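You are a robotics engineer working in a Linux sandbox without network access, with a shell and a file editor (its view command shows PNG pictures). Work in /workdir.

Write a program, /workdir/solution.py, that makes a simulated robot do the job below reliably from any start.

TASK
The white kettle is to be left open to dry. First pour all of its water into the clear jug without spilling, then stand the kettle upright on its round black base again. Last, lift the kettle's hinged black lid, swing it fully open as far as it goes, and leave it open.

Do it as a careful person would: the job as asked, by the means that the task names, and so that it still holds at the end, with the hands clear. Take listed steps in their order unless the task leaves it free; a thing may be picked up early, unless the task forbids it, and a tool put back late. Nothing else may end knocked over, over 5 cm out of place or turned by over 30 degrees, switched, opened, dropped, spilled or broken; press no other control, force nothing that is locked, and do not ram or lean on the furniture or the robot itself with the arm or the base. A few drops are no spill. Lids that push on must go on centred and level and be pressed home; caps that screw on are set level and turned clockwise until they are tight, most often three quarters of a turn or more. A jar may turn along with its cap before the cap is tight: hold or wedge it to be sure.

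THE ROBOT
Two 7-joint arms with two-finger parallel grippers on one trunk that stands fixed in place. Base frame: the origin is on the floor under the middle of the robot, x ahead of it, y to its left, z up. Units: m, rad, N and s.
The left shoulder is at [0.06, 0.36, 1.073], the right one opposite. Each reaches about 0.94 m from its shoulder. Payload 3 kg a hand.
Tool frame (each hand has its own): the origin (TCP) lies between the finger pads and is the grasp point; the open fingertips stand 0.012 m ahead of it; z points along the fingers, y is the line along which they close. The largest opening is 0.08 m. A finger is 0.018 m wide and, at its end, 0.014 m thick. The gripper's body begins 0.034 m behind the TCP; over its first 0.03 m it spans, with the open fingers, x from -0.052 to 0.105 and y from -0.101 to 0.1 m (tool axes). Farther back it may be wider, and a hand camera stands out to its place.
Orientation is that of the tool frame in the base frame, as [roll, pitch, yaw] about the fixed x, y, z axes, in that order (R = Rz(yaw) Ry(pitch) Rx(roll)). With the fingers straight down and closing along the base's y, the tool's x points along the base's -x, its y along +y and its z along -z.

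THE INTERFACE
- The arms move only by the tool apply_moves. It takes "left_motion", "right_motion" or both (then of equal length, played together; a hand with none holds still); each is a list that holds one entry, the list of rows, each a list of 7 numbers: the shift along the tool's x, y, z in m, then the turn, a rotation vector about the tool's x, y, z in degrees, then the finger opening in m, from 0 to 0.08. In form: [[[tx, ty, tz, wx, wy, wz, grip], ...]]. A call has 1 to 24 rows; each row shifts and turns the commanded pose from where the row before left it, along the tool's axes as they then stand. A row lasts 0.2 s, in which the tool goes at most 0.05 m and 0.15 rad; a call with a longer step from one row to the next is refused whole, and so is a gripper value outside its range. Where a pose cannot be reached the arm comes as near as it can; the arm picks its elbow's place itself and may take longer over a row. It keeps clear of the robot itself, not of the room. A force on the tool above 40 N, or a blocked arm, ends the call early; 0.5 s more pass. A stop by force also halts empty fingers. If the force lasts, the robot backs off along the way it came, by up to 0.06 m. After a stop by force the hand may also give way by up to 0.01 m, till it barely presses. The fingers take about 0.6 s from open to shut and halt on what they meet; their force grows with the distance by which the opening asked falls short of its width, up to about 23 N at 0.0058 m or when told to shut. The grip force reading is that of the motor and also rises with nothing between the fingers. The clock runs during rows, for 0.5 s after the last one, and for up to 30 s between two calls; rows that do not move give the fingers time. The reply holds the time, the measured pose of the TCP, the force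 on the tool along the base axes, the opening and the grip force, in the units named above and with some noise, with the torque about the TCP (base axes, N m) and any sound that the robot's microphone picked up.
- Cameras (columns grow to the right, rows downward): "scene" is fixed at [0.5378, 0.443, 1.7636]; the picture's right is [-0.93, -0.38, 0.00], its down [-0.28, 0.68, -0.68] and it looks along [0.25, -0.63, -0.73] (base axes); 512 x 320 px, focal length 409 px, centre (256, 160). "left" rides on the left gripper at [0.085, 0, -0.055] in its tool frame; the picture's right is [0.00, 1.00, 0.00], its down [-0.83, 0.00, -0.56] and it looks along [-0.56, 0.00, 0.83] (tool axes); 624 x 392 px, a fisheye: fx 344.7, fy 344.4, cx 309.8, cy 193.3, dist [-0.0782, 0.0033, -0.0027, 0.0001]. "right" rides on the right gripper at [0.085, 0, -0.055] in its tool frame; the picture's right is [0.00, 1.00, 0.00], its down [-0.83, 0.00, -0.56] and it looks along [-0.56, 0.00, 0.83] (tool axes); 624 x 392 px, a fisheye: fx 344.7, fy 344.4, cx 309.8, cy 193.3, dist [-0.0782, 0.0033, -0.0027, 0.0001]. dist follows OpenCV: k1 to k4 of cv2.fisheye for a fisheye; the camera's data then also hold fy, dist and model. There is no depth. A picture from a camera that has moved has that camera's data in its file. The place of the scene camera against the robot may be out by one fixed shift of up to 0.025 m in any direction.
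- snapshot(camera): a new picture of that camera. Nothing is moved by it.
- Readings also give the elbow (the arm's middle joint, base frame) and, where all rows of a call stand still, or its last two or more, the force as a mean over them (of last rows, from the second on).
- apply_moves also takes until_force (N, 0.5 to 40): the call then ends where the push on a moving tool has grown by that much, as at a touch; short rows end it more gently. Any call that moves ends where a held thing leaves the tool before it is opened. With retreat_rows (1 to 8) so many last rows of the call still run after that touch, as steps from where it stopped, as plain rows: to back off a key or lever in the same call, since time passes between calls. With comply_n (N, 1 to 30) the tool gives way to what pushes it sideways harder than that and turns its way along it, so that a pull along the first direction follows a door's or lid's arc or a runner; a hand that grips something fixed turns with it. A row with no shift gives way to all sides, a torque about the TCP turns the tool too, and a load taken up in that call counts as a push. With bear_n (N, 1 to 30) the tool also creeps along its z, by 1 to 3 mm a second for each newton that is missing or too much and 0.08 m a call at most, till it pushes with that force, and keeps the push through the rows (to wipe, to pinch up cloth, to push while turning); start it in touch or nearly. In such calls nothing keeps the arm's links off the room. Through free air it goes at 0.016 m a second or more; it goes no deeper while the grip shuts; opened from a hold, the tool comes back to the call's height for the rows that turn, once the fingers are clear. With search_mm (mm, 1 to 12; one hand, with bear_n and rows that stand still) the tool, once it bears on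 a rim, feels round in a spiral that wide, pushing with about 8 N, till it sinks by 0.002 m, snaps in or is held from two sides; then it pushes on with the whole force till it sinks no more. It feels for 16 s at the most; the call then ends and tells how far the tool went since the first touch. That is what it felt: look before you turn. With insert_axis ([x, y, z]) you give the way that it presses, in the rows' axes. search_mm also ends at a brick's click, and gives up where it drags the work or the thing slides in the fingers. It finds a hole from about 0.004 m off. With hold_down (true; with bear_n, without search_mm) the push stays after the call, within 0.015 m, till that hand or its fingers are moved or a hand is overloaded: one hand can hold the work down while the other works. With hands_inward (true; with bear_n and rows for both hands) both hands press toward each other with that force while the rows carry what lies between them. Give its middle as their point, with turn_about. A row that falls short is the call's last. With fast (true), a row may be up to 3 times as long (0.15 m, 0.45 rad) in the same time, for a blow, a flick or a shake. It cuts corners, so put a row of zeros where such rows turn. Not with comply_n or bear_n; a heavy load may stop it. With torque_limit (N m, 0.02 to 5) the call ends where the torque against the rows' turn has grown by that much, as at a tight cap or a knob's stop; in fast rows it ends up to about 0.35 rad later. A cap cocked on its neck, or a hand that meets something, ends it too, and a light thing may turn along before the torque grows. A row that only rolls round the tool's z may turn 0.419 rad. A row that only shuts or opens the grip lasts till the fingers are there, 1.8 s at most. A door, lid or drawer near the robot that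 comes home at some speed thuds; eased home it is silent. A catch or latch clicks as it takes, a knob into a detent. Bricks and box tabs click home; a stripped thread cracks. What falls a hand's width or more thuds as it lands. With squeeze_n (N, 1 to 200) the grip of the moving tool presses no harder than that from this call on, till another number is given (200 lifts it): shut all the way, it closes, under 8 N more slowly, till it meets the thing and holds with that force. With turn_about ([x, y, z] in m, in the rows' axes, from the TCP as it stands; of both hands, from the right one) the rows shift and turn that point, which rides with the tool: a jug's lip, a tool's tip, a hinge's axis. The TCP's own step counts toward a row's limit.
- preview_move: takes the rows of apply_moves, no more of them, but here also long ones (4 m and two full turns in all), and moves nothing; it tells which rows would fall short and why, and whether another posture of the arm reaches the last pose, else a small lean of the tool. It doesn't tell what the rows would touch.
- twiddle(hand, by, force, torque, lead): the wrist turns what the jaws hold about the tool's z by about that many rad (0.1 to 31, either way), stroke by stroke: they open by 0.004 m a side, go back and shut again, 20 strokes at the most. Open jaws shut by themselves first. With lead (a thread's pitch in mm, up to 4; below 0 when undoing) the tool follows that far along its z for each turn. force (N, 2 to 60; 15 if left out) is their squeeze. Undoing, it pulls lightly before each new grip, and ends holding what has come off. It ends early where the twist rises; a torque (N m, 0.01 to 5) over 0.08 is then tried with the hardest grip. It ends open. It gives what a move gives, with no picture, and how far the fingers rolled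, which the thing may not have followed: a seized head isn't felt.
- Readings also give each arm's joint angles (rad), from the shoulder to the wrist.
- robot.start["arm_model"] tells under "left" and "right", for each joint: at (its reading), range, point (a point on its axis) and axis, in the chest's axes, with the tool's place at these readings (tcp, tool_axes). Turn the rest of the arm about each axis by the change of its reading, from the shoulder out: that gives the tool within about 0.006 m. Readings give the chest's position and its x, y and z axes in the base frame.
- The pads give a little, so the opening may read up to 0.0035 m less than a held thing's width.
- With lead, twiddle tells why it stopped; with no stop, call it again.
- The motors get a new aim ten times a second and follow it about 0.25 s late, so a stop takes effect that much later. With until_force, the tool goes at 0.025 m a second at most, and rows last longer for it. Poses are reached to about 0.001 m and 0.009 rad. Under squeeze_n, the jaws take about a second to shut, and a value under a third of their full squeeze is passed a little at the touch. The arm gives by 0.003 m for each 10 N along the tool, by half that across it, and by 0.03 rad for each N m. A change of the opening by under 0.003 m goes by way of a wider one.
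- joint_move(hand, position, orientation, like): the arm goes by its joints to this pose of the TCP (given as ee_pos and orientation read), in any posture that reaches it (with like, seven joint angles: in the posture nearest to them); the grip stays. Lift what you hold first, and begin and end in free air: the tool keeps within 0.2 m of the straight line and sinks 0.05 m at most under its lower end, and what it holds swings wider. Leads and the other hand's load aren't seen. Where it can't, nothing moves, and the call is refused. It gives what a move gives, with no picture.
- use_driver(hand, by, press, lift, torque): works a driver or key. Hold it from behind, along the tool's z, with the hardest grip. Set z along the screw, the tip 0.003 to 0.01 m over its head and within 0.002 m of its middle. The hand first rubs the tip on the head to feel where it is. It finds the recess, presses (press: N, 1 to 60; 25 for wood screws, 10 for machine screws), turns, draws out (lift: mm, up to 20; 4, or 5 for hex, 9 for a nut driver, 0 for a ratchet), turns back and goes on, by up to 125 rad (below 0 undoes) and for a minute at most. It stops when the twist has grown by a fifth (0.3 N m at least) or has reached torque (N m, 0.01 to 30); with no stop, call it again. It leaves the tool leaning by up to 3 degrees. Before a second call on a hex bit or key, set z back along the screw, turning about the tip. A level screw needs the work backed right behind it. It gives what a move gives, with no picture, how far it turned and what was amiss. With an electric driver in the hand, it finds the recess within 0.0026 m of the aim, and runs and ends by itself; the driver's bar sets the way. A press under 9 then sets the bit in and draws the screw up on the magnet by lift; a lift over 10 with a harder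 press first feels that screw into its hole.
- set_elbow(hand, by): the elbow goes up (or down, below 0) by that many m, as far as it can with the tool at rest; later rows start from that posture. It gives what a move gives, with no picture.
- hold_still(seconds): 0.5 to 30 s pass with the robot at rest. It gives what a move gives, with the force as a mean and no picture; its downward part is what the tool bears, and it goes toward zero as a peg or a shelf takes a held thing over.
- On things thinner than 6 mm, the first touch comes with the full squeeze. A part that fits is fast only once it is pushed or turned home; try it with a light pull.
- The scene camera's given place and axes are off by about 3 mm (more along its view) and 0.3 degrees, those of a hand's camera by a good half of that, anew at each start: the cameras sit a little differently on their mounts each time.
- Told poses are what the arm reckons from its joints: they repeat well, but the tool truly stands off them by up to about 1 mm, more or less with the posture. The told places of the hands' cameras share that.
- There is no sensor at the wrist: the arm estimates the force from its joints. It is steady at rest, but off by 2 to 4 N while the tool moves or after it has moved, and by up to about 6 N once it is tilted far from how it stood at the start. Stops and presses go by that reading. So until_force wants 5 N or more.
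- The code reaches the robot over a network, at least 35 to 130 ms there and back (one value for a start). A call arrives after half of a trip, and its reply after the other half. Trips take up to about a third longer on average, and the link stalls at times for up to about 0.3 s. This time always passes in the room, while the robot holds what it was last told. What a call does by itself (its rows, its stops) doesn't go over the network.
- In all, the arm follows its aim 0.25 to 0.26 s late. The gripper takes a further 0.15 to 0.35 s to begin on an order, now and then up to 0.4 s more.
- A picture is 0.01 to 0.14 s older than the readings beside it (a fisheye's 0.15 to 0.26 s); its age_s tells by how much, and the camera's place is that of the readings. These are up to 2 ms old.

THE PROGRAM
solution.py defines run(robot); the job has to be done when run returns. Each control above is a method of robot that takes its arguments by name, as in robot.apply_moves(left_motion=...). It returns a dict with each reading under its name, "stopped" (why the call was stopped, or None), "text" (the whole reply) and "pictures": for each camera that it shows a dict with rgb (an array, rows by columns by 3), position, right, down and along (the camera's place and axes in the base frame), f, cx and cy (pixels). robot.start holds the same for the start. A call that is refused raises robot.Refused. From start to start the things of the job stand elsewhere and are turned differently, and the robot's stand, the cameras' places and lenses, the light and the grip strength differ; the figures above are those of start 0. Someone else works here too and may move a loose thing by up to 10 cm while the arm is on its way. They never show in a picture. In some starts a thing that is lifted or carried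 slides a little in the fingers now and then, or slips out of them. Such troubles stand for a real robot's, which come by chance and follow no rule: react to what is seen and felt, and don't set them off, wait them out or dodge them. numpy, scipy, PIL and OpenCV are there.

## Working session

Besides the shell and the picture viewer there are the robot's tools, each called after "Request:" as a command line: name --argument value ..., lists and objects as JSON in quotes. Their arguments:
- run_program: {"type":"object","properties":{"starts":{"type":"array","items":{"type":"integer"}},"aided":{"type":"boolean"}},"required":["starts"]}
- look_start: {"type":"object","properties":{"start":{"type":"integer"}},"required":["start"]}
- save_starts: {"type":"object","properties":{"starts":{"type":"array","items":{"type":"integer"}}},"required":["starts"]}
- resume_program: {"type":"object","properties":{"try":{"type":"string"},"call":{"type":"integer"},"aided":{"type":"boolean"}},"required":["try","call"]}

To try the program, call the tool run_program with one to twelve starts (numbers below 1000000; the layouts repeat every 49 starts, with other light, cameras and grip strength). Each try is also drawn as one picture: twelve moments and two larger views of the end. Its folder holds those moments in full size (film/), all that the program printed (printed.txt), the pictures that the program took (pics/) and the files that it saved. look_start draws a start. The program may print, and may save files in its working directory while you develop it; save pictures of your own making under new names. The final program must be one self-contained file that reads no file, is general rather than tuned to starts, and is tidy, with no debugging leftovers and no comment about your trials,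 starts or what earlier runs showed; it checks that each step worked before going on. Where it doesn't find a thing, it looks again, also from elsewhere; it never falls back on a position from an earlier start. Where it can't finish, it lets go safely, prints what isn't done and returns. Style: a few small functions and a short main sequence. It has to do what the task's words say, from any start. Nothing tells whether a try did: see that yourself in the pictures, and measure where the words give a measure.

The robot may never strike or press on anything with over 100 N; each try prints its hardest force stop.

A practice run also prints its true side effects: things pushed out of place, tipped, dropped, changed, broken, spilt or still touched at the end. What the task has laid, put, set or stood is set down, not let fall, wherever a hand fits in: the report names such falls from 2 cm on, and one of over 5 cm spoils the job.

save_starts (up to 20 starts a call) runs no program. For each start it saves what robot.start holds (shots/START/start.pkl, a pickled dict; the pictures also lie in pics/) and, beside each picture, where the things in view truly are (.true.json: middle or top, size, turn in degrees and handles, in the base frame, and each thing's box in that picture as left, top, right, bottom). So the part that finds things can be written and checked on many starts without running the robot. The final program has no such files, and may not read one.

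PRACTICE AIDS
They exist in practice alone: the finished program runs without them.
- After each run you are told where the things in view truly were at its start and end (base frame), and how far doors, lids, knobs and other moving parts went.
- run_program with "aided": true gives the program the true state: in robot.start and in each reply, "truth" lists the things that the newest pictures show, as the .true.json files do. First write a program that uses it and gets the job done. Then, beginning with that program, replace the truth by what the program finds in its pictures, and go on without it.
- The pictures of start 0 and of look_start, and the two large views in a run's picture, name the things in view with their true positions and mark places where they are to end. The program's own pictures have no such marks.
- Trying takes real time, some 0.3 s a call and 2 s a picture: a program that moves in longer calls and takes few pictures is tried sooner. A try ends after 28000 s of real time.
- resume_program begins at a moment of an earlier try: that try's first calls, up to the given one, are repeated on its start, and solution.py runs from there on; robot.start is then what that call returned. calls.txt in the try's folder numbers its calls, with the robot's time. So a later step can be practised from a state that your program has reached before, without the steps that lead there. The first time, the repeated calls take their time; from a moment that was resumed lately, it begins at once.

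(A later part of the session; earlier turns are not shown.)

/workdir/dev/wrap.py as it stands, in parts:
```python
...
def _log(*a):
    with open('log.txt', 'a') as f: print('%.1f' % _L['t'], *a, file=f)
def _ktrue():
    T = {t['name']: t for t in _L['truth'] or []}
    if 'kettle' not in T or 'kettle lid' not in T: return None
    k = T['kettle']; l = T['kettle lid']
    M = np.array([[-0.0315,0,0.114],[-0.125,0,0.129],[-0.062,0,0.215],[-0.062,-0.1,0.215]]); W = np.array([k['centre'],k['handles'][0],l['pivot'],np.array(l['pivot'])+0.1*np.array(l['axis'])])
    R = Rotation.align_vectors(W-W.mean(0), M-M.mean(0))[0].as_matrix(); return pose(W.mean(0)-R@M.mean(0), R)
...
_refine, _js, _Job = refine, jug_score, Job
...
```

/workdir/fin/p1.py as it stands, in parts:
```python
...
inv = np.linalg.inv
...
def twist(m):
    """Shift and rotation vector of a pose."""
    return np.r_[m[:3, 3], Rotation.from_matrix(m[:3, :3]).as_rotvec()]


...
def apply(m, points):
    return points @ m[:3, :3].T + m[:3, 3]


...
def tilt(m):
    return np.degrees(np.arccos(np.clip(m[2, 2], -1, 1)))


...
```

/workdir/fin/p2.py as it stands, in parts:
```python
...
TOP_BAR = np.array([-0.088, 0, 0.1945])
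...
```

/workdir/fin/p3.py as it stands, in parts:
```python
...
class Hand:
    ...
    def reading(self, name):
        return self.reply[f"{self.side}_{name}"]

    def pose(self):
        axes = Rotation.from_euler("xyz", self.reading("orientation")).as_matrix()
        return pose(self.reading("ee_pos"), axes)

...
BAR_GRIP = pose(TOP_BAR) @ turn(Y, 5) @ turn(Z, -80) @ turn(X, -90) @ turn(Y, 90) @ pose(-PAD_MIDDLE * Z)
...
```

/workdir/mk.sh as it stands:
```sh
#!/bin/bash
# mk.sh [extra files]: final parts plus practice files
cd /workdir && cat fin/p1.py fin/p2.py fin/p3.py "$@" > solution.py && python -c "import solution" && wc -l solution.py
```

View /workdir/sheet_023.png

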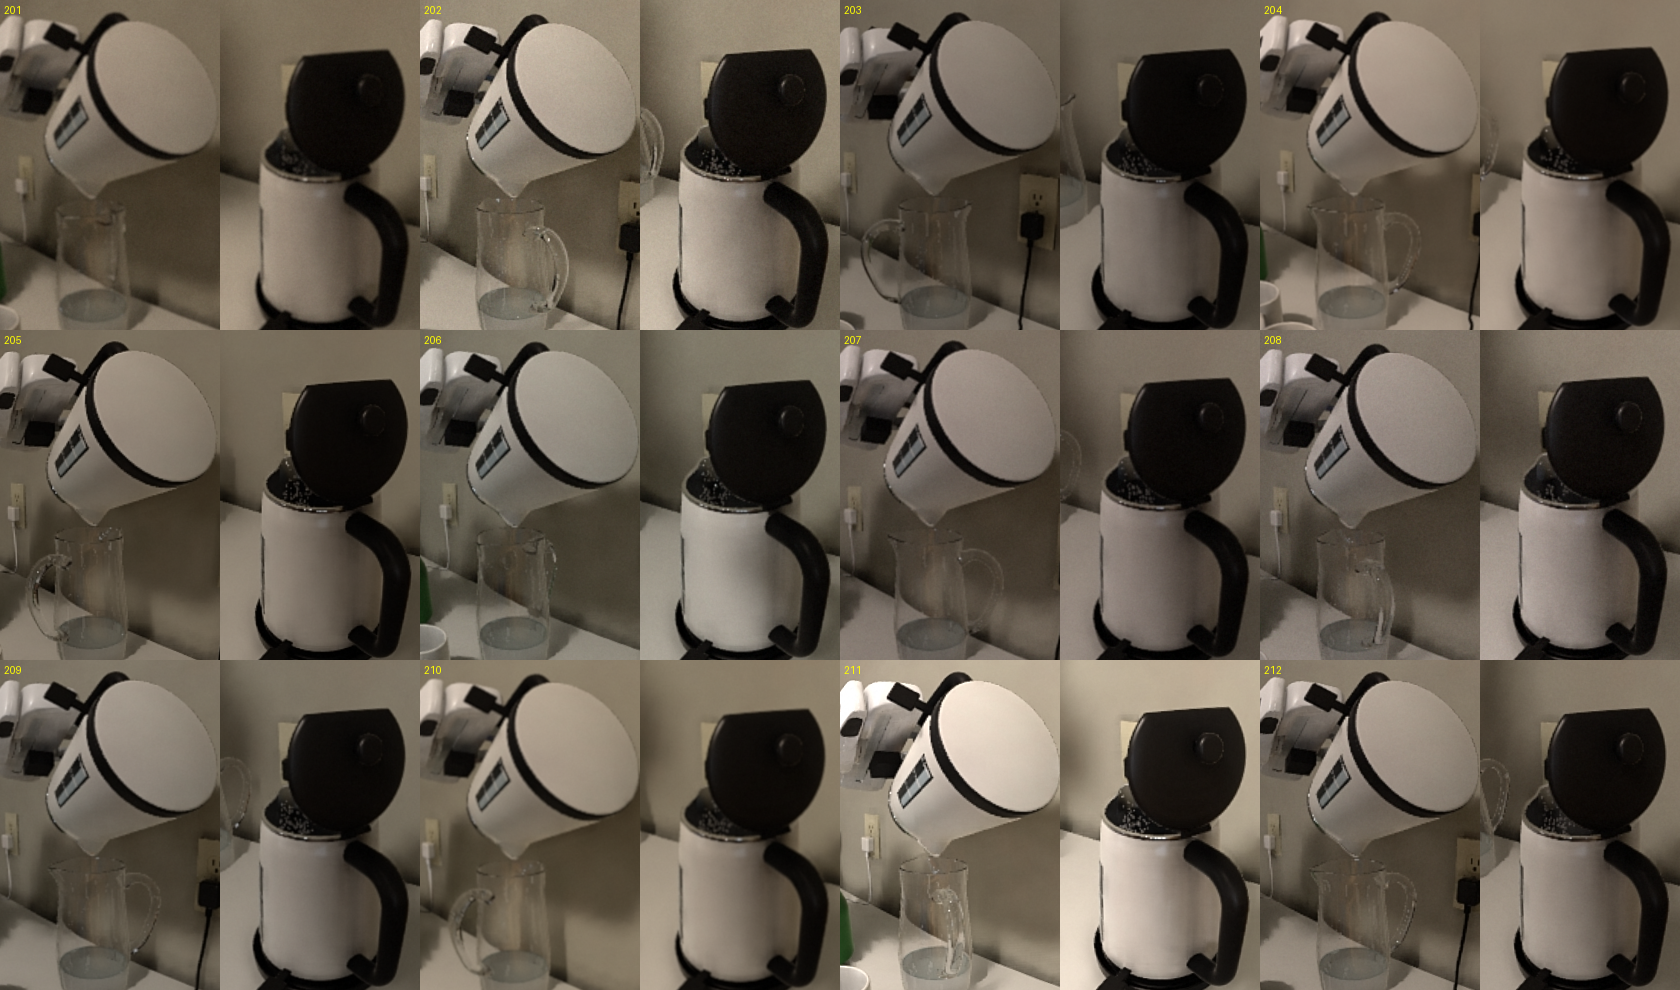

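Request:
run_program --starts '[213,214,215,216,217,218,219,220,221,222,223,224]' --aided false

```text
start 213: the program ran to its end; ended at 215 s after 99 calls; force stops 0; side effects: none; picture: runs/024_start213/film.png
truly, at the start (base frame, m): kettle middle [0.73, -0.184, 0.914], turned -90.0 degrees; water jug middle [0.802, 0.186, 0.905], turned 178.0 degrees; kettle lid middle [0.73, -0.156, 1.015], turned to -0.0 degrees (shut 0.0, open 82.0)
truly, at the end (base frame, m): kettle middle [0.714, -0.176, 0.914], turned -123.0 degrees; water jug middle [0.802, 0.186, 0.905], turned 178.0 degrees; kettle lid middle [0.703, -0.195, 1.072], turned to 82.0 degrees (shut 0.0, open 82.0); kettle switch middle [0.62, -0.144, 0.838], turned to 0.0 degrees (shut 0.0, open 14.0); kettle base middle [0.73, -0.152, 0.811], turned -90.0 degrees; mug middle [0.6, 0.03, 0.847], turned -80.0 degrees
truly, parts that move: kettle lid turns from 0 (shut) to 82 (open) degrees: -0 at the start, -0 to 82 on the way, 82 at the end; kettle switch turns from 0 (shut) to 14 (open) degrees: 0 at the start, 0 to 0 on the way, 0 at the end
The water is in the jug, and the kettle stands open on its base.

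start 214: the program ran to its end; ended at 222 s after 98 calls; force stops 0; side effects: none; picture: runs/024_start214/film.png
truly, at the start (base frame, m): kettle middle [0.73, -0.134, 0.914], turned -90.0 degrees; water jug middle [0.779, 0.233, 0.905], turned 70.0 degrees; kettle base top [0.73, -0.102, 0.817], turned 180.0 degrees; kettle lid middle [0.731, -0.106, 1.015], turned to -0.0 degrees (shut 0.0, open 82.0)
truly, at the end (base frame, m): kettle middle [0.713, -0.128, 0.914], turned -123.0 degrees; water jug middle [0.779, 0.233, 0.905], turned 70.0 degrees; kettle base top [0.73, -0.102, 0.817], turned 180.0 degrees; kettle lid middle [0.702, -0.147, 1.072], turned to 82.0 degrees (shut 0.0, open 82.0); kettle switch middle [0.619, -0.096, 0.838], turned to 0.0 degrees (shut 0.0, open 14.0); kettle base middle [0.73, -0.102, 0.811], turned -90.0 degrees; mug middle [0.6, 0.08, 0.847], turned -80.0 degrees
truly, parts that move: kettle lid turns from 0 (shut) to 82 (open) degrees: -0 at the start, -0 to 82 on the way, 82 at the end; kettle switch turns from 0 (shut) to 14 (open) degrees: 0 at the start, 0 to 0 on the way, 0 at the end
The water is in the jug, and the kettle stands open on its base.

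start 215: the program ran to its end; ended at 216 s after 97 calls; force stops 0; side effects: none; picture: runs/024_start215/film.png
truly, at the start (base frame, m): kettle middle [0.73, -0.183, 0.914], turned -90.0 degrees; water jug middle [0.811, 0.123, 0.905], turned 102.0 degrees; kettle lid middle [0.731, -0.155, 1.015], turned to -0.0 degrees (shut 0.0, open 82.0)
truly, at the end (base frame, m): kettle middle [0.715, -0.174, 0.914], turned -123.0 degrees; water jug middle [0.811, 0.123, 0.905], turned 102.0 degrees; kettle lid middle [0.703, -0.192, 1.072], turned to 82.0 degrees (shut 0.0, open 82.0); kettle switch middle [0.62, -0.142, 0.838], turned to 0.0 degrees (shut 0.0, open 14.0); kettle base middle [0.73, -0.152, 0.811], turned -90.0 degrees; mug middle [0.6, 0.03, 0.847], turned -80.0 degrees
truly, parts that move: kettle lid turns from 0 (shut) to 82 (open) degrees: -0 at the start, -0 to 82 on the way, 82 at the end; kettle switch turns from 0 (shut) to 14 (open) degrees: 0 at the start, 0 to 0 on the way, 0 at the end
The water is in the jug, and the kettle stands open on its base.

start 216: the program ran to its end; ended at 211 s after 97 calls; force stops 0; side effects: none; picture: runs/024_start216/film.png
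truly, at the start (base frame, m): kettle middle [0.73, -0.184, 0.914], turned -90.0 degrees; water jug middle [0.774, 0.13, 0.905], turned -175.0 degrees; kettle lid middle [0.73, -0.156, 1.015], turned to -0.0 degrees (shut 0.0, open 82.0)
truly, at the end (base frame, m): kettle middle [0.714, -0.175, 0.914], turned -123.0 degrees; water jug middle [0.774, 0.13, 0.905], turned -175.0 degrees; kettle lid middle [0.703, -0.194, 1.072], turned to 82.0 degrees (shut 0.0, open 82.0); kettle switch middle [0.62, -0.143, 0.838], turned to 0.0 degrees (shut 0.0, open 14.0); kettle base middle [0.73, -0.152, 0.811], turned -90.0 degrees; mug middle [0.6, 0.03, 0.847], turned -80.0 degrees
truly, parts that move: kettle lid turns from 0 (shut) to 82 (open) degrees: -0 at the start, -0 to 82 on the way, 82 at the end; kettle switch turns from 0 (shut) to 14 (open) degrees: 0 at the start, 0 to 0 on the way, 0 at the end
The water is in the jug, and the kettle stands open on its base.

start 217: the program ran to its end; ended at 240 s after 105 calls; force stops 0; side effects: none; picture: runs/024_start217/film.png
truly, at the start (base frame, m): kettle middle [0.73, -0.134, 0.914], turned -90.0 degrees; water jug middle [0.813, 0.244, 0.905], turned -156.0 degrees; kettle lid middle [0.731, -0.106, 1.015], turned to -0.0 degrees (shut 0.0, open 82.0)
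truly, at the end (base frame, m): kettle middle [0.712, -0.128, 0.914], turned -122.0 degrees; water jug middle [0.813, 0.244, 0.905], turned -156.0 degrees; kettle lid middle [0.701, -0.146, 1.072], turned to 81.7 degrees (shut 0.0, open 82.0); kettle switch middle [0.617, -0.097, 0.838], turned to 0.0 degrees (shut 0.0, open 14.0); kettle base middle [0.73, -0.102, 0.811], turned -90.0 degrees; mug middle [0.6, 0.08, 0.847], turned -80.0 degrees
truly, parts that move: kettle lid turns from 0 (shut) to 82 (open) degrees: -0 at the start, -0 to 82 on the way, 81.7 at the end; kettle switch turns from 0 (shut) to 14 (open) degrees: 0 at the start, 0 to 0 on the way, 0 at the end
The water is in the jug, and the kettle stands open on its base.

start 218: the program ran to its end; ended at 218 s after 99 calls; force stops 0; side effects: none; picture: runs/024_start218/film.png
truly, at the start (base frame, m): kettle middle [0.78, -0.133, 0.914], turned -90.0 degrees; water jug middle [0.815, 0.163, 0.905], turned -104.0 degrees; kettle lid middle [0.781, -0.105, 1.015], turned to -0.0 degrees (shut 0.0, open 82.0)
truly, at the end (base frame, m): kettle middle [0.763, -0.127, 0.914], turned -121.0 degrees; water jug middle [0.815, 0.163, 0.905], turned -104.0 degrees; kettle lid middle [0.752, -0.146, 1.072], turned to 82.0 degrees (shut 0.0, open 82.0); kettle switch middle [0.668, -0.098, 0.838], turned to 0.0 degrees (shut 0.0, open 14.0); kettle base middle [0.78, -0.102, 0.811], turned -90.0 degrees; mug middle [0.65, 0.08, 0.847], turned -80.0 degrees
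truly, parts that move: kettle lid turns from 0 (shut) to 82 (open) degrees: -0 at the start, -0 to 82 on the way, 82 at the end; kettle switch turns from 0 (shut) to 14 (open) degrees: 0 at the start, 0 to 0 on the way, 0 at the end
The water is in the jug, and the kettle stands open on its base.

start 219: the program ran to its end; ended at 215 s after 99 calls; force stops 0; side effects: none; picture: runs/024_start219/film.png
truly, at the start (base frame, m): kettle middle [0.73, -0.184, 0.914], turned -90.0 degrees; water jug middle [0.808, 0.187, 0.905], turned 177.0 degrees; kettle lid middle [0.73, -0.156, 1.015], turned to -0.0 degrees (shut 0.0, open 82.0)
truly, at the end (base frame, m): kettle middle [0.714, -0.179, 0.914], turned -126.0 degrees; water jug middle [0.808, 0.187, 0.905], turned 177.0 degrees; kettle lid middle [0.701, -0.197, 1.072], turned to 82.0 degrees (shut 0.0, open 82.0); kettle switch middle [0.622, -0.141, 0.838], turned to 0.0 degrees (shut 0.0, open 14.0); kettle base middle [0.73, -0.152, 0.811], turned -90.0 degrees; mug middle [0.6, 0.03, 0.847], turned -80.0 degrees
truly, parts that move: kettle lid turns from 0 (shut) to 82 (open) degrees: -0 at the start, -0 to 82 on the way, 82 at the end; kettle switch turns from 0 (shut) to 14 (open) degrees: 0 at the start, 0 to 0 on the way, 0 at the end
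The water is in the jug, and the kettle stands open on its base.

start 220: the program ran to its end; ended at 210 s after 97 calls; force stops 0; side effects: none; picture: runs/024_start220/film.png
truly, at the start (base frame, m): kettle middle [0.78, -0.133, 0.914], turned -90.0 degrees; water jug middle [0.851, 0.132, 0.905], turned -1.0 degrees; kettle lid middle [0.781, -0.105, 1.015], turned to -0.0 degrees (shut 0.0, open 82.0)
truly, at the end (base frame, m): kettle middle [0.764, -0.125, 0.914], turned -122.0 degrees; water jug middle [0.851, 0.132, 0.905], turned -1.0 degrees; kettle lid middle [0.753, -0.144, 1.072], turned to 82.0 degrees (shut 0.0, open 82.0); kettle switch middle [0.67, -0.094, 0.838], turned to 0.0 degrees (shut 0.0, open 14.0); kettle base middle [0.78, -0.102, 0.811], turned -90.0 degrees; mug middle [0.65, 0.08, 0.847], turned -80.0 degrees
truly, parts that move: kettle lid turns from 0 (shut) to 82 (open) degrees: -0 at the start, -0 to 82 on the way, 82 at the end; kettle switch turns from 0 (shut) to 14 (open) degrees: 0 at the start, 0 to 0 on the way, 0 at the end
The water is in the jug, and the kettle stands open on its base.

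start 221: the program ran to its end; ended at 222 s after 98 calls; force stops 0; side effects: none; picture: runs/024_start221/film.png
truly, at the start (base frame, m): kettle middle [0.78, -0.233, 0.914], turned -90.0 degrees; water jug middle [0.847, 0.105, 0.905], turned -61.0 degrees; kettle lid middle [0.781, -0.205, 1.015], turned to -0.0 degrees (shut 0.0, open 82.0)
truly, at the end (base frame, m): kettle middle [0.764, -0.225, 0.914], turned -122.0 degrees; water jug middle [0.847, 0.105, 0.905], turned -61.0 degrees; kettle lid middle [0.753, -0.244, 1.072], turned to 82.0 degrees (shut 0.0, open 82.0); kettle switch middle [0.669, -0.194, 0.838], turned to 0.0 degrees (shut 0.0, open 14.0); kettle base middle [0.78, -0.202, 0.811], turned -90.0 degrees; mug middle [0.65, -0.02, 0.847], turned -80.0 degrees
truly, parts that move: kettle lid turns from 0 (shut) to 82 (open) degrees: -0 at the start, -0 to 82 on the way, 82 at the end; kettle switch turns from 0 (shut) to 14 (open) degrees: 0 at the start, 0 to 0 on the way, 0 at the end
The water is in the jug, and the kettle stands open on its base.

start 222: the program ran to its end; ended at 215 s after 97 calls; force stops 0; side effects: none; picture: runs/024_start222/film.png
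truly, at the start (base frame, m): kettle middle [0.73, -0.184, 0.914], turned -90.0 degrees; water jug middle [0.812, 0.129, 0.905], turned 150.0 degrees; kettle lid middle [0.73, -0.156, 1.015], turned to -0.0 degrees (shut 0.0, open 82.0); mug middle [0.6, 0.03, 0.847], turned -80.0 degrees
truly, at the end (base frame, m): kettle middle [0.714, -0.174, 0.914], turned -122.0 degrees; water jug middle [0.812, 0.129, 0.905], turned 150.0 degrees; kettle lid middle [0.703, -0.193, 1.072], turned to 82.0 degrees (shut 0.0, open 82.0); kettle switch middle [0.62, -0.143, 0.838], turned to 0.0 degrees (shut 0.0, open 14.0); kettle base middle [0.73, -0.152, 0.811], turned -90.0 degrees; mug middle [0.6, 0.03, 0.847], turned -80.0 degrees
truly, parts that move: kettle lid turns from 0 (shut) to 82 (open) degrees: -0 at the start, -0 to 82 on the way, 82 at the end; kettle switch turns from 0 (shut) to 14 (open) degrees: 0 at the start, 0 to 0 on the way, 0 at the end
The water is in the jug, and the kettle stands open on its base.

start 223: the program ran to its end; ended at 217 s after 99 calls; force stops 0; side effects: none; picture: runs/024_start223/film.png
truly, at the start (base frame, m): kettle middle [0.73, -0.184, 0.914], turned -90.0 degrees; water jug middle [0.816, 0.176, 0.905], turned -53.0 degrees; kettle lid middle [0.73, -0.156, 1.015], turned to -0.0 degrees (shut 0.0, open 82.0)
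truly, at the end (base frame, m): kettle middle [0.715, -0.174, 0.914], turned -123.0 degrees; water jug middle [0.816, 0.176, 0.905], turned -53.0 degrees; kettle lid middle [0.703, -0.193, 1.072], turned to 82.0 degrees (shut 0.0, open 82.0); kettle switch middle [0.62, -0.142, 0.838], turned to 0.0 degrees (shut 0.0, open 14.0); kettle base middle [0.73, -0.152, 0.811], turned -90.0 degrees; mug middle [0.6, 0.03, 0.847], turned -80.0 degrees
truly, parts that move: kettle lid turns from 0 (shut) to 82 (open) degrees: -0 at the start, -0 to 82 on the way, 82 at the end; kettle switch turns from 0 (shut) to 14 (open) degrees: 0 at the start, 0 to 0 on the way, 0 at the end
The water is in the jug, and the kettle stands open on its base.

start 224: the program ran to its end; ended at 212 s after 97 calls; force stops 0; side effects: none; picture: runs/024_start224/film.png
truly, at the start (base frame, m): kettle middle [0.73, -0.183, 0.914], turned -90.0 degrees; water jug middle [0.805, 0.145, 0.905], turned 78.0 degrees; kettle base top [0.73, -0.152, 0.817], turned 180.0 degrees; kettle lid middle [0.731, -0.155, 1.015], turned to -0.0 degrees (shut 0.0, open 82.0); mug middle [0.61, 0.16, 0.847], turned -110.0 degrees
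truly, at the end (base frame, m): kettle middle [0.713, -0.175, 0.914], turned -122.0 degrees; water jug middle [0.805, 0.145, 0.905], turned 78.0 degrees; kettle base top [0.73, -0.152, 0.817], turned 180.0 degrees; kettle lid middle [0.702, -0.194, 1.072], turned to 82.0 degrees (shut 0.0, open 82.0); kettle switch middle [0.619, -0.144, 0.838], turned to 0.0 degrees (shut 0.0, open 14.0); kettle base middle [0.73, -0.152, 0.811], turned -90.0 degrees; mug middle [0.6, 0.03, 0.847], turned -80.0 degrees; mug middle [0.61, 0.16, 0.847], turned -110.0 degrees
truly, parts that move: kettle lid turns from 0 (shut) to 82 (open) degrees: -0 at the start, -0 to 82 on the way, 82 at the end; kettle switch turns from 0 (shut) to 14 (open) degrees: 0 at the start, 0 to 0 on the way, 0 at the end
The water is in the jug, and the kettle stands open on its base.
```

Request:
run_program --starts '[225,226,227,228,229,230,231,232,233,234,235,236]' --aided false

```text
start 225: the program ran to its end; ended at 218 s after 97 calls; force stops 0; side effects: none; picture: runs/025_start225/film.png
truly, at the start (base frame, m): kettle middle [0.78, -0.234, 0.914], turned -90.0 degrees; water jug middle [0.839, 0.122, 0.905], turned -52.0 degrees; kettle lid middle [0.78, -0.206, 1.015], turned to -0.0 degrees (shut 0.0, open 82.0)
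truly, at the end (base frame, m): kettle middle [0.764, -0.226, 0.914], turned -123.0 degrees; water jug middle [0.839, 0.122, 0.905], turned -52.0 degrees; kettle lid middle [0.752, -0.245, 1.072], turned to 82.0 degrees (shut 0.0, open 82.0); kettle switch middle [0.669, -0.194, 0.838], turned to 0.0 degrees (shut 0.0, open 14.0); kettle base middle [0.78, -0.202, 0.811], turned -90.0 degrees; mug middle [0.65, -0.02, 0.847], turned -80.0 degrees
truly, parts that move: kettle lid turns from 0 (shut) to 82 (open) degrees: -0 at the start, -0 to 82 on the way, 82 at the end; kettle switch turns from 0 (shut) to 14 (open) degrees: 0 at the start, 0 to 0 on the way, 0 at the end
The water is in the jug, and the kettle stands open on its base.

start 226: the program ran to its end; ended at 214 s after 97 calls; force stops 0; side effects: none; picture: runs/025_start226/film.png
truly, at the start (base frame, m): kettle middle [0.78, -0.184, 0.914], turned -90.0 degrees; water jug middle [0.92, 0.167, 0.905], turned 70.0 degrees; kettle lid middle [0.78, -0.156, 1.015], turned to -0.0 degrees (shut 0.0, open 82.0)
truly, at the end (base frame, m): kettle middle [0.763, -0.178, 0.914], turned -122.0 degrees; water jug middle [0.92, 0.167, 0.905], turned 70.0 degrees; kettle base top [0.78, -0.152, 0.817], turned 180.0 degrees; kettle lid middle [0.752, -0.197, 1.072], turned to 82.0 degrees (shut 0.0, open 82.0); kettle switch middle [0.669, -0.147, 0.838], turned to 0.0 degrees (shut 0.0, open 14.0); kettle base middle [0.78, -0.152, 0.811], turned -90.0 degrees; mug middle [0.65, 0.03, 0.847], turned -80.0 degrees
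truly, parts that move: kettle lid turns from 0 (shut) to 82 (open) degrees: -0 at the start, -0 to 82 on the way, 82 at the end; kettle switch turns from 0 (shut) to 14 (open) degrees: 0 at the start, 0 to 0 on the way, 0 at the end
The water is in the jug, and the kettle stands open on its base.

start 227: the program ran to its end; ended at 216 s after 99 calls; force stops 0; side effects: none; picture: runs/025_start227/film.png
truly, at the start (base frame, m): kettle middle [0.73, -0.183, 0.914], turned -90.0 degrees; water jug middle [0.81, 0.187, 0.905], turned -159.0 degrees; kettle lid middle [0.731, -0.155, 1.015], turned to -0.0 degrees (shut 0.0, open 82.0)
truly, at the end (base frame, m): kettle middle [0.715, -0.177, 0.914], turned -123.0 degrees; water jug middle [0.81, 0.187, 0.905], turned -159.0 degrees; kettle lid middle [0.704, -0.195, 1.072], turned to 82.0 degrees (shut 0.0, open 82.0); kettle switch middle [0.621, -0.144, 0.838], turned to 0.0 degrees (shut 0.0, open 14.0); kettle base middle [0.73, -0.152, 0.811], turned -90.0 degrees; mug middle [0.6, 0.03, 0.847], turned -80.0 degrees
truly, parts that move: kettle lid turns from 0 (shut) to 82 (open) degrees: -0 at the start, -0 to 82 on the way, 82 at the end; kettle switch turns from 0 (shut) to 14 (open) degrees: 0 at the start, 0 to 0 on the way, 0 at the end
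The water is in the jug, and the kettle stands open on its base.

start 228: the program ran to its end; ended at 216 s after 97 calls; force stops 0; side effects: none; picture: runs/025_start228/film.png
truly, at the start (base frame, m): kettle middle [0.73, -0.183, 0.914], turned -90.0 degrees; water jug middle [0.798, 0.147, 0.905], turned -133.0 degrees; kettle lid middle [0.731, -0.155, 1.015], turned to -0.0 degrees (shut 0.0, open 82.0)
truly, at the end (base frame, m): kettle middle [0.714, -0.177, 0.914], turned -123.0 degrees; water jug middle [0.798, 0.147, 0.905], turned -133.0 degrees; kettle lid middle [0.703, -0.195, 1.072], turned to 82.0 degrees (shut 0.0, open 82.0); kettle switch middle [0.62, -0.145, 0.838], turned to 0.0 degrees (shut 0.0, open 14.0); kettle base middle [0.73, -0.152, 0.811], turned -90.0 degrees; mug middle [0.6, 0.03, 0.847], turned -80.0 degrees
truly, parts that move: kettle lid turns from 0 (shut) to 82 (open) degrees: -0 at the start, -0 to 82 on the way, 82 at the end; kettle switch turns from 0 (shut) to 14 (open) degrees: 0 at the start, 0 to 0 on the way, 0 at the end
The water is in the jug, and the kettle stands open on its base.

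start 229: the program ran to its end; ended at 212 s after 97 calls; force stops 0; side effects: none; picture: runs/025_start229/film.png
truly, at the start (base frame, m): kettle middle [0.73, -0.133, 0.914], turned -90.0 degrees; water jug middle [0.799, 0.213, 0.905], turned 103.0 degrees; kettle lid middle [0.731, -0.105, 1.015], turned to -0.0 degrees (shut 0.0, open 82.0)
truly, at the end (base frame, m): kettle middle [0.713, -0.128, 0.914], turned -123.0 degrees; water jug middle [0.799, 0.213, 0.905], turned 103.0 degrees; kettle lid middle [0.702, -0.147, 1.072], turned to 82.0 degrees (shut 0.0, open 82.0); kettle switch middle [0.619, -0.096, 0.838], turned to 0.0 degrees (shut 0.0, open 14.0); kettle base middle [0.73, -0.102, 0.811], turned -90.0 degrees; mug middle [0.6, 0.08, 0.847], turned -80.0 degrees
truly, parts that move: kettle lid turns from 0 (shut) to 82 (open) degrees: -0 at the start, -0 to 82 on the way, 82 at the end; kettle switch turns from 0 (shut) to 14 (open) degrees: 0 at the start, 0 to 0 on the way, 0 at the end
The water is in the jug, and the kettle stands open on its base.

start 230: the program ran to its end; ended at 212 s after 97 calls; force stops 0; side effects: none; picture: runs/025_start230/film.png
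truly, at the start (base frame, m): kettle middle [0.78, -0.183, 0.914], turned -90.0 degrees; water jug middle [0.841, 0.153, 0.905], turned -34.0 degrees; kettle base top [0.78, -0.152, 0.817], turned 180.0 degrees; kettle lid middle [0.781, -0.155, 1.015], turned to -0.0 degrees (shut 0.0, open 82.0)
truly, at the end (base frame, m): kettle middle [0.764, -0.178, 0.914], turned -122.0 degrees; water jug middle [0.841, 0.153, 0.905], turned -34.0 degrees; kettle base top [0.78, -0.152, 0.817], turned 180.0 degrees; kettle lid middle [0.753, -0.197, 1.072], turned to 82.0 degrees (shut 0.0, open 82.0); kettle switch middle [0.669, -0.148, 0.838], turned to 0.0 degrees (shut 0.0, open 14.0); kettle base middle [0.78, -0.152, 0.811], turned -90.0 degrees; mug middle [0.65, 0.03, 0.847], turned -80.0 degrees
truly, parts that move: kettle lid turns from 0 (shut) to 82 (open) degrees: -0 at the start, -0 to 82 on the way, 82 at the end; kettle switch turns from 0 (shut) to 14 (open) degrees: 0 at the start, 0 to 0 on the way, 0 at the end
The water is in the jug, and the kettle stands open on its base.

start 231: the program ran to its end; ended at 191 s after 90 calls; force stops 0; side effects: kettle was dropped, not set down; kettle lid was not taken as far as it goes; picture: runs/025_start231/film.png
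truly, at the start (base frame, m): kettle middle [0.78, -0.134, 0.914], turned -90.0 degrees; water jug middle [0.834, 0.173, 0.905], turned -45.0 degrees; kettle lid middle [0.781, -0.106, 1.015], turned to -0.0 degrees (shut 0.0, open 82.0)
truly, at the end (base frame, m): kettle middle [0.892, 0.029, 0.9], turned -60.0 degrees; water jug middle [0.844, 0.174, 0.905], turned -34.0 degrees; kettle base top [0.791, -0.112, 0.817], turned 174.0 degrees; kettle lid middle [0.881, 0.055, 1.0], turned to -0.0 degrees (shut 0.0, open 82.0); kettle base middle [0.791, -0.112, 0.811], turned -96.0 degrees
truly, parts that move: kettle lid turns from 0 (shut) to 82 (open) degrees: -0 at the start, -0 to 0.4 on the way, -0 at the end; kettle switch turns from 0 (shut) to 14 (open) degrees: 0 at the start, 0 to 0 on the way, -0 at the end
Trouble: stopped in row 6 (left hand): the held thing left the tool; the commanded pose is now the measured one
Trouble: the standing kettle is not to be seen
Trouble: the standing kettle is not to be seen
Trouble: the standing kettle is not to be seen
Not done: standing the kettle on its base, opening the lid

start 232: the program ran to its end; ended at 219 s after 99 calls; force stops 0; side effects: none; picture: runs/025_start232/film.png
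truly, at the start (base frame, m): kettle middle [0.73, -0.134, 0.914], turned -90.0 degrees; water jug middle [0.839, 0.218, 0.905], turned -127.0 degrees; kettle lid middle [0.731, -0.106, 1.015], turned to -0.0 degrees (shut 0.0, open 82.0)
truly, at the end (base frame, m): kettle middle [0.713, -0.128, 0.914], turned -122.0 degrees; water jug middle [0.839, 0.218, 0.905], turned -127.0 degrees; kettle lid middle [0.702, -0.147, 1.072], turned to 82.0 degrees (shut 0.0, open 82.0); kettle switch middle [0.619, -0.097, 0.838], turned to 0.0 degrees (shut 0.0, open 14.0); kettle base middle [0.73, -0.102, 0.811], turned -90.0 degrees; mug middle [0.6, 0.08, 0.847], turned -80.0 degrees
truly, parts that move: kettle lid turns from 0 (shut) to 82 (open) degrees: -0 at the start, -0 to 82 on the way, 82 at the end; kettle switch turns from 0 (shut) to 14 (open) degrees: 0 at the start, 0 to 0 on the way, 0 at the end
The water is in the jug, and the kettle stands open on its base.

start 233: the program ran to its end; ended at 216 s after 97 calls; force stops 0; side effects: none; picture: runs/025_start233/film.png
truly, at the start (base frame, m): kettle middle [0.73, -0.184, 0.914], turned -90.0 degrees; water jug middle [0.786, 0.183, 0.905], turned 112.0 degrees; kettle base top [0.73, -0.152, 0.817], turned 180.0 degrees; kettle lid middle [0.73, -0.156, 1.015], turned to -0.0 degrees (shut 0.0, open 82.0)
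truly, at the end (base frame, m): kettle middle [0.715, -0.176, 0.914], turned -123.0 degrees; water jug middle [0.786, 0.183, 0.905], turned 112.0 degrees; kettle base top [0.73, -0.152, 0.817], turned 180.0 degrees; kettle lid middle [0.704, -0.194, 1.072], turned to 82.0 degrees (shut 0.0, open 82.0); kettle switch middle [0.621, -0.144, 0.838], turned to 0.0 degrees (shut 0.0, open 14.0); kettle base middle [0.73, -0.152, 0.811], turned -90.0 degrees; mug middle [0.6, 0.03, 0.847], turned -80.0 degrees
truly, parts that move: kettle lid turns from 0 (shut) to 82 (open) degrees: -0 at the start, -0 to 82 on the way, 82 at the end; kettle switch turns from 0 (shut) to 14 (open) degrees: 0 at the start, 0 to 0 on the way, 0 at the end
The water is in the jug, and the kettle stands open on its base.

start 234: the program ran to its end; ended at 216 s after 99 calls; force stops 0; side effects: none; picture: runs/025_start234/film.png
truly, at the start (base frame, m): kettle middle [0.73, -0.183, 0.914], turned -90.0 degrees; water jug middle [0.85, 0.175, 0.905], turned -112.0 degrees; kettle lid middle [0.731, -0.155, 1.015], turned to -0.0 degrees (shut 0.0, open 82.0)
truly, at the end (base frame, m): kettle middle [0.714, -0.175, 0.914], turned -122.0 degrees; water jug middle [0.85, 0.175, 0.905], turned -112.0 degrees; kettle lid middle [0.703, -0.194, 1.072], turned to 82.0 degrees (shut 0.0, open 82.0); kettle switch middle [0.62, -0.144, 0.838], turned to 0.0 degrees (shut 0.0, open 14.0); kettle base middle [0.73, -0.152, 0.811], turned -90.0 degrees; mug middle [0.6, 0.03, 0.847], turned -80.0 degrees
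truly, parts that move: kettle lid turns from 0 (shut) to 82 (open) degrees: -0 at the start, -0 to 82 on the way, 82 at the end; kettle switch turns from 0 (shut) to 14 (open) degrees: 0 at the start, 0 to 0 on the way, 0 at the end
The water is in the jug, and the kettle stands open on its base.

start 235: the program ran to its end; ended at 213 s after 97 calls; force stops 0; side effects: none; picture: runs/025_start235/film.png
truly, at the start (base frame, m): kettle middle [0.73, -0.183, 0.914], turned -90.0 degrees; water jug middle [0.807, 0.178, 0.905], turned 160.0 degrees; kettle lid middle [0.731, -0.155, 1.015], turned to -0.0 degrees (shut 0.0, open 82.0)
truly, at the end (base frame, m): kettle middle [0.714, -0.176, 0.914], turned -122.0 degrees; water jug middle [0.807, 0.178, 0.905], turned 160.0 degrees; kettle lid middle [0.703, -0.195, 1.072], turned to 82.0 degrees (shut 0.0, open 82.0); kettle switch middle [0.619, -0.145, 0.838], turned to 0.0 degrees (shut 0.0, open 14.0); kettle base middle [0.73, -0.152, 0.811], turned -90.0 degrees; mug middle [0.6, 0.03, 0.847], turned -80.0 degrees
truly, parts that move: kettle lid turns from 0 (shut) to 82 (open) degrees: -0 at the start, -0 to 82 on the way, 82 at the end; kettle switch turns from 0 (shut) to 14 (open) degrees: 0 at the start, 0 to 0 on the way, 0 at the end
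The water is in the jug, and the kettle stands open on its base.

start 236: the program ran to its end; ended at 216 s after 97 calls; force stops 0; side effects: none; picture: runs/025_start236/film.png
truly, at the start (base frame, m): kettle middle [0.78, -0.134, 0.914], turned -90.0 degrees; water jug middle [0.864, 0.236, 0.905], turned 16.0 degrees; kettle lid middle [0.781, -0.106, 1.015], turned to -0.0 degrees (shut 0.0, open 82.0)
truly, at the end (base frame, m): kettle middle [0.763, -0.127, 0.914], turned -122.0 degrees; water jug middle [0.864, 0.236, 0.905], turned 16.0 degrees; kettle lid middle [0.751, -0.145, 1.072], turned to 82.0 degrees (shut 0.0, open 82.0); kettle switch middle [0.668, -0.095, 0.838], turned to 0.0 degrees (shut 0.0, open 14.0); kettle base middle [0.78, -0.102, 0.811], turned -90.0 degrees; mug middle [0.65, 0.08, 0.847], turned -80.0 degrees
truly, parts that move: kettle lid turns from 0 (shut) to 82 (open) degrees: -0 at the start, -0 to 82 on the way, 82 at the end; kettle switch turns from 0 (shut) to 14 (open) degrees: 0 at the start, 0 to 0 on the way, 0 at the end
The water is in the jug, and the kettle stands open on its base.
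```

View /workdir/runs/025_start231/film.png

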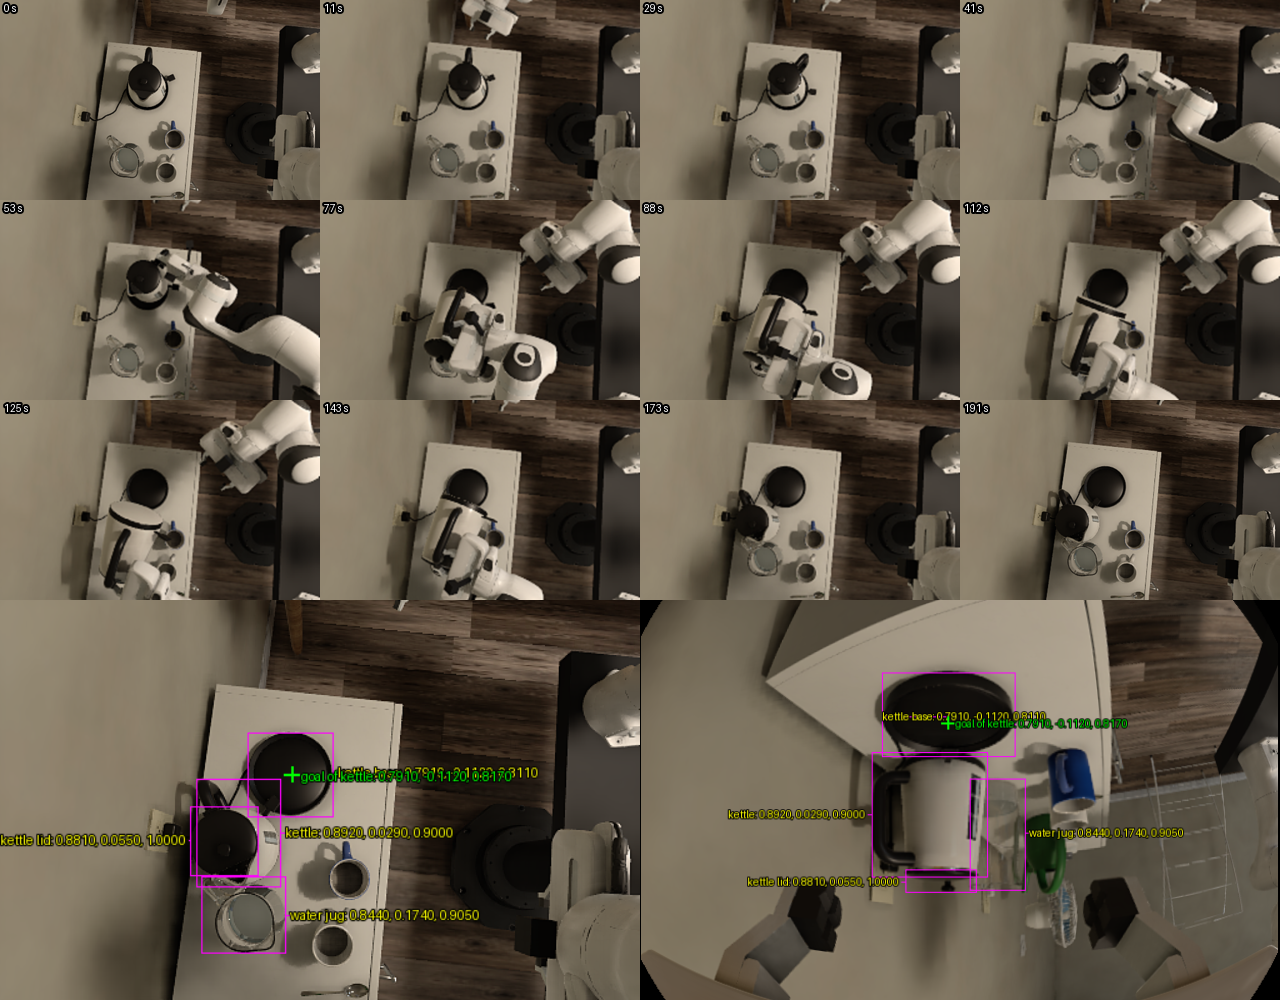

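```bash
cd /workdir && sed -n 52,74p runs/025_start231/calls.txt | tr '\n' ';'; python - <<'EOF'
import glob
from PIL import Image, ImageDraw
ps=sorted(glob.glob('runs/025_start231/pics/*_right.png')); print([p[-13:-10] for p in ps])
sel=[p for p in ps if 27<=int(p[-13:-10])<=100][:16]
W=Image.new('RGB',(6*280,3*300))
for i,p in enumerate(sel):
    x,y=(i%6)*280,(i//6)*300
    W.paste(Image.open(p).rotate(180).crop((170,0,450,300)),(x,y)); ImageDraw.Draw(W).text((x+4,y+4),p[-13:-10],fill='yellow')
W.save('tmp_231.png')
EOF
```

```text
52 123.9 s apply_moves;53 125.5 s hold_still;54 125.5 s snapshot;55 127.4 s apply_moves;56 131.0 s hold_still;57 131.0 s snapshot;58 134.9 s apply_moves;59 135.0 s snapshot;60 136.2 s apply_moves;61 137.3 s apply_moves;62 139.3 s apply_moves;63 141.3 s apply_moves;64 143.1 s apply_moves;65 144.8 s apply_moves;66 147.1 s apply_moves;67 149.0 s apply_moves;68 151.6 s apply_moves;69 153.7 s apply_moves;70 157.7 s joint_move;71 157.7 s snapshot;72 161.2 s apply_moves;73 161.3 s snapshot;74 165.0 s apply_moves;['000', '003', '006', '016', '030', '032', '038', '039', '043', '047', '051', '056', '061', '065', '069', '073', '076', '079', '093', '096', '098', '101', '104', '106', '109', '112', '114']
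```

View /workdir/tmp_231.png

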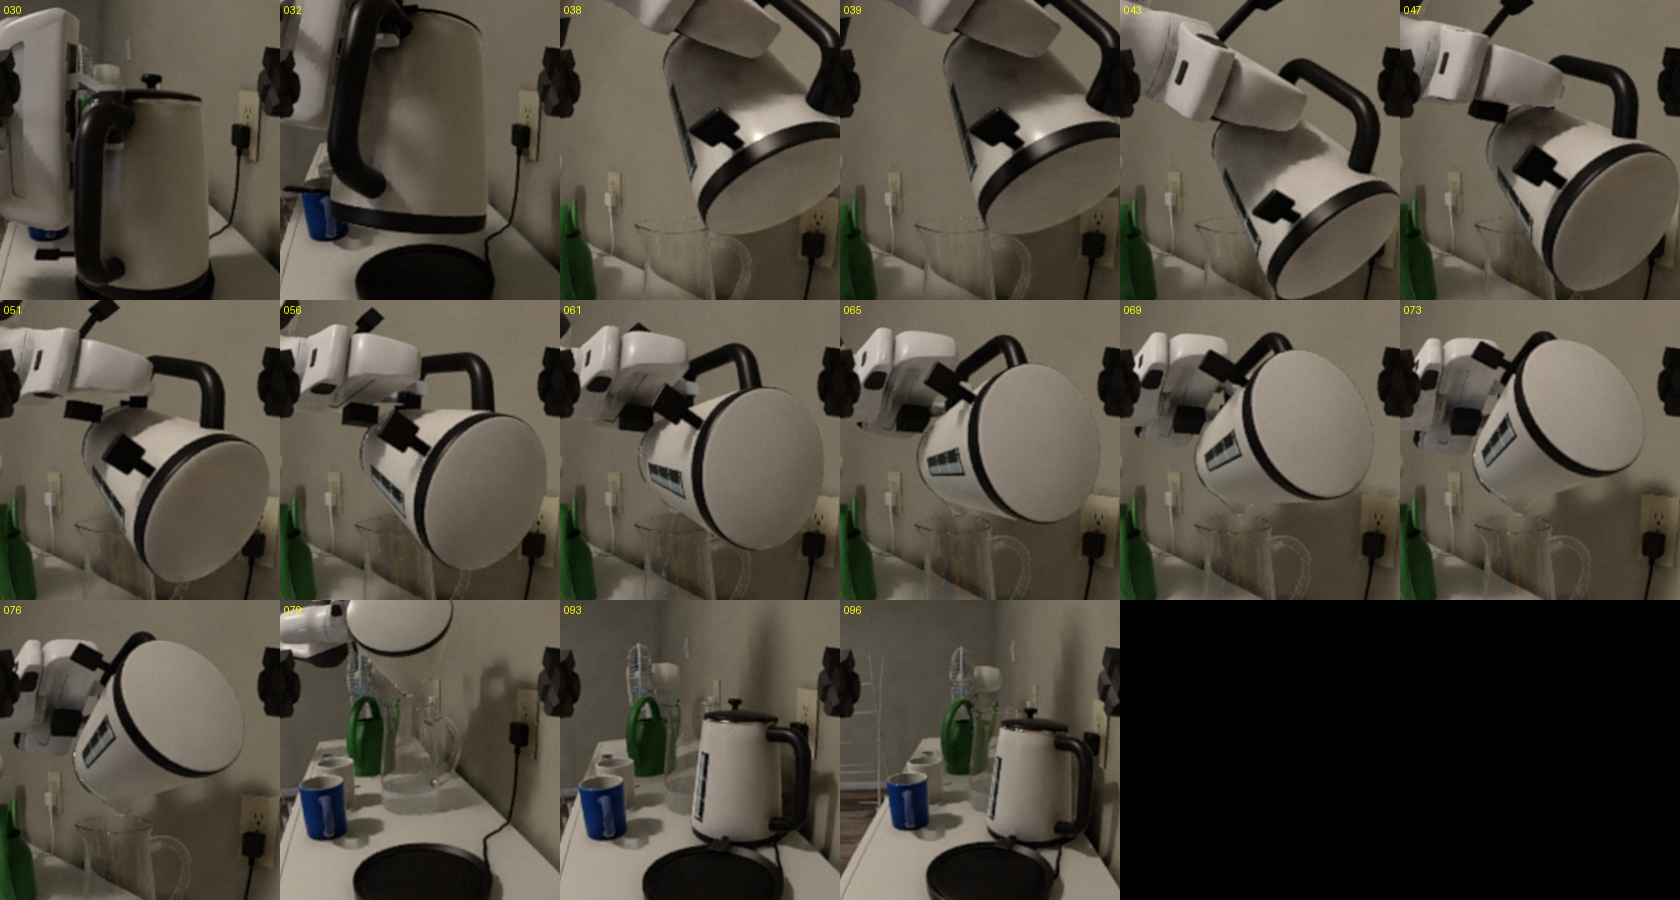

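```bash
cd /workdir && cat > dev/watch1.py <<'EOF'


def _true_hold(job, tag):
    job.robot.snapshot(camera='scene'); K = _ktrue()
    if K is None: _log(tag, 'no truth'); return
    T = job.left.pose()
    _log(tag, 'TRUE tilt %.0f' % tilt(K), 'bar in tool', np.round(1e3*apply(inv(T) @ K, TOP_BAR), 1).tolist(), 'hold', np.round(twist(inv(pose(TOP_BAR)) @ BAR_GRIP @ inv(T) @ K @ pose(TOP_BAR)) * ([1e3]*3+[57.3]*3), 1).tolist(), 'w', job.left.reading('gripper_width'), job.left.reading('finger_force'))
_carry = _Job.carry
def _carry2(s, *a, **k):
    _carry(s, *a, **k); _true_hold(s, 'carry')
_Job.carry = _carry2
EOF
./mk.sh dev/wrap.py dev/watch1.py
```

```text
812 solution.py
```

Request:
run_program --starts '[231,217,219]' --aided true

```text
start 231: the program ran to its end; ended at 218 s after 127 calls; force stops 0; side effects: none; picture: runs/026_start231/film.png
truly, at the start (base frame, m): kettle middle [0.78, -0.134, 0.914], turned -90.0 degrees; water jug middle [0.834, 0.173, 0.905], turned -45.0 degrees; kettle lid middle [0.781, -0.106, 1.015], turned to -0.0 degrees (shut 0.0, open 82.0)
truly, at the end (base frame, m): kettle middle [0.763, -0.126, 0.914], turned -122.0 degrees; water jug middle [0.834, 0.173, 0.905], turned -45.0 degrees; kettle base top [0.78, -0.102, 0.817], turned 180.0 degrees; kettle lid middle [0.752, -0.145, 1.072], turned to 82.0 degrees (shut 0.0, open 82.0); kettle switch middle [0.668, -0.095, 0.838], turned to 0.0 degrees (shut 0.0, open 14.0); kettle base middle [0.78, -0.102, 0.811], turned -90.0 degrees; mug middle [0.65, 0.08, 0.847], turned -80.0 degrees
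truly, parts that move: kettle lid turns from 0 (shut) to 82 (open) degrees: -0 at the start, -0 to 82 on the way, 82 at the end; kettle switch turns from 0 (shut) to 14 (open) degrees: 0 at the start, 0 to 0 on the way, 0 at the end
The water is in the jug, and the kettle stands open on its base.

start 217: the program ran to its end; ended at 224 s after 129 calls; force stops 0; side effects: none; picture: runs/026_start217/film.png
truly, at the start (base frame, m): kettle middle [0.73, -0.134, 0.914], turned -90.0 degrees; water jug middle [0.813, 0.244, 0.905], turned -156.0 degrees; kettle lid middle [0.731, -0.106, 1.015], turned to -0.0 degrees (shut 0.0, open 82.0)
truly, at the end (base frame, m): kettle middle [0.714, -0.124, 0.914], turned -122.0 degrees; water jug middle [0.813, 0.244, 0.905], turned -156.0 degrees; kettle lid middle [0.703, -0.143, 1.072], turned to 82.0 degrees (shut 0.0, open 82.0); kettle switch middle [0.62, -0.093, 0.838], turned to 0.0 degrees (shut 0.0, open 14.0); kettle base middle [0.73, -0.102, 0.811], turned -90.0 degrees; mug middle [0.6, 0.08, 0.847], turned -80.0 degrees
truly, parts that move: kettle lid turns from 0 (shut) to 82 (open) degrees: -0 at the start, -0 to 82 on the way, 82 at the end; kettle switch turns from 0 (shut) to 14 (open) degrees: 0 at the start, 0 to 0 on the way, 0 at the end
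The water is in the jug, and the kettle stands open on its base.

start 219: the program ran to its end; ended at 214 s after 127 calls; force stops 0; side effects: none; picture: runs/026_start219/film.png
truly, at the start (base frame, m): kettle middle [0.73, -0.184, 0.914], turned -90.0 degrees; water jug middle [0.808, 0.187, 0.905], turned 177.0 degrees; kettle lid middle [0.73, -0.156, 1.015], turned to -0.0 degrees (shut 0.0, open 82.0)
truly, at the end (base frame, m): kettle middle [0.714, -0.177, 0.914], turned -123.0 degrees; water jug middle [0.808, 0.187, 0.905], turned 177.0 degrees; kettle lid middle [0.703, -0.196, 1.072], turned to 82.0 degrees (shut 0.0, open 82.0); kettle switch middle [0.62, -0.145, 0.838], turned to 0.0 degrees (shut 0.0, open 14.0); kettle base middle [0.73, -0.152, 0.811], turned -90.0 degrees; mug middle [0.6, 0.03, 0.847], turned -80.0 degrees
truly, parts that move: kettle lid turns from 0 (shut) to 82 (open) degrees: -0 at the start, -0 to 82 on the way, 82 at the end; kettle switch turns from 0 (shut) to 14 (open) degrees: 0 at the start, 0 to 0 on the way, 0 at the end
The water is in the jug, and the kettle stands open on its base.
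```

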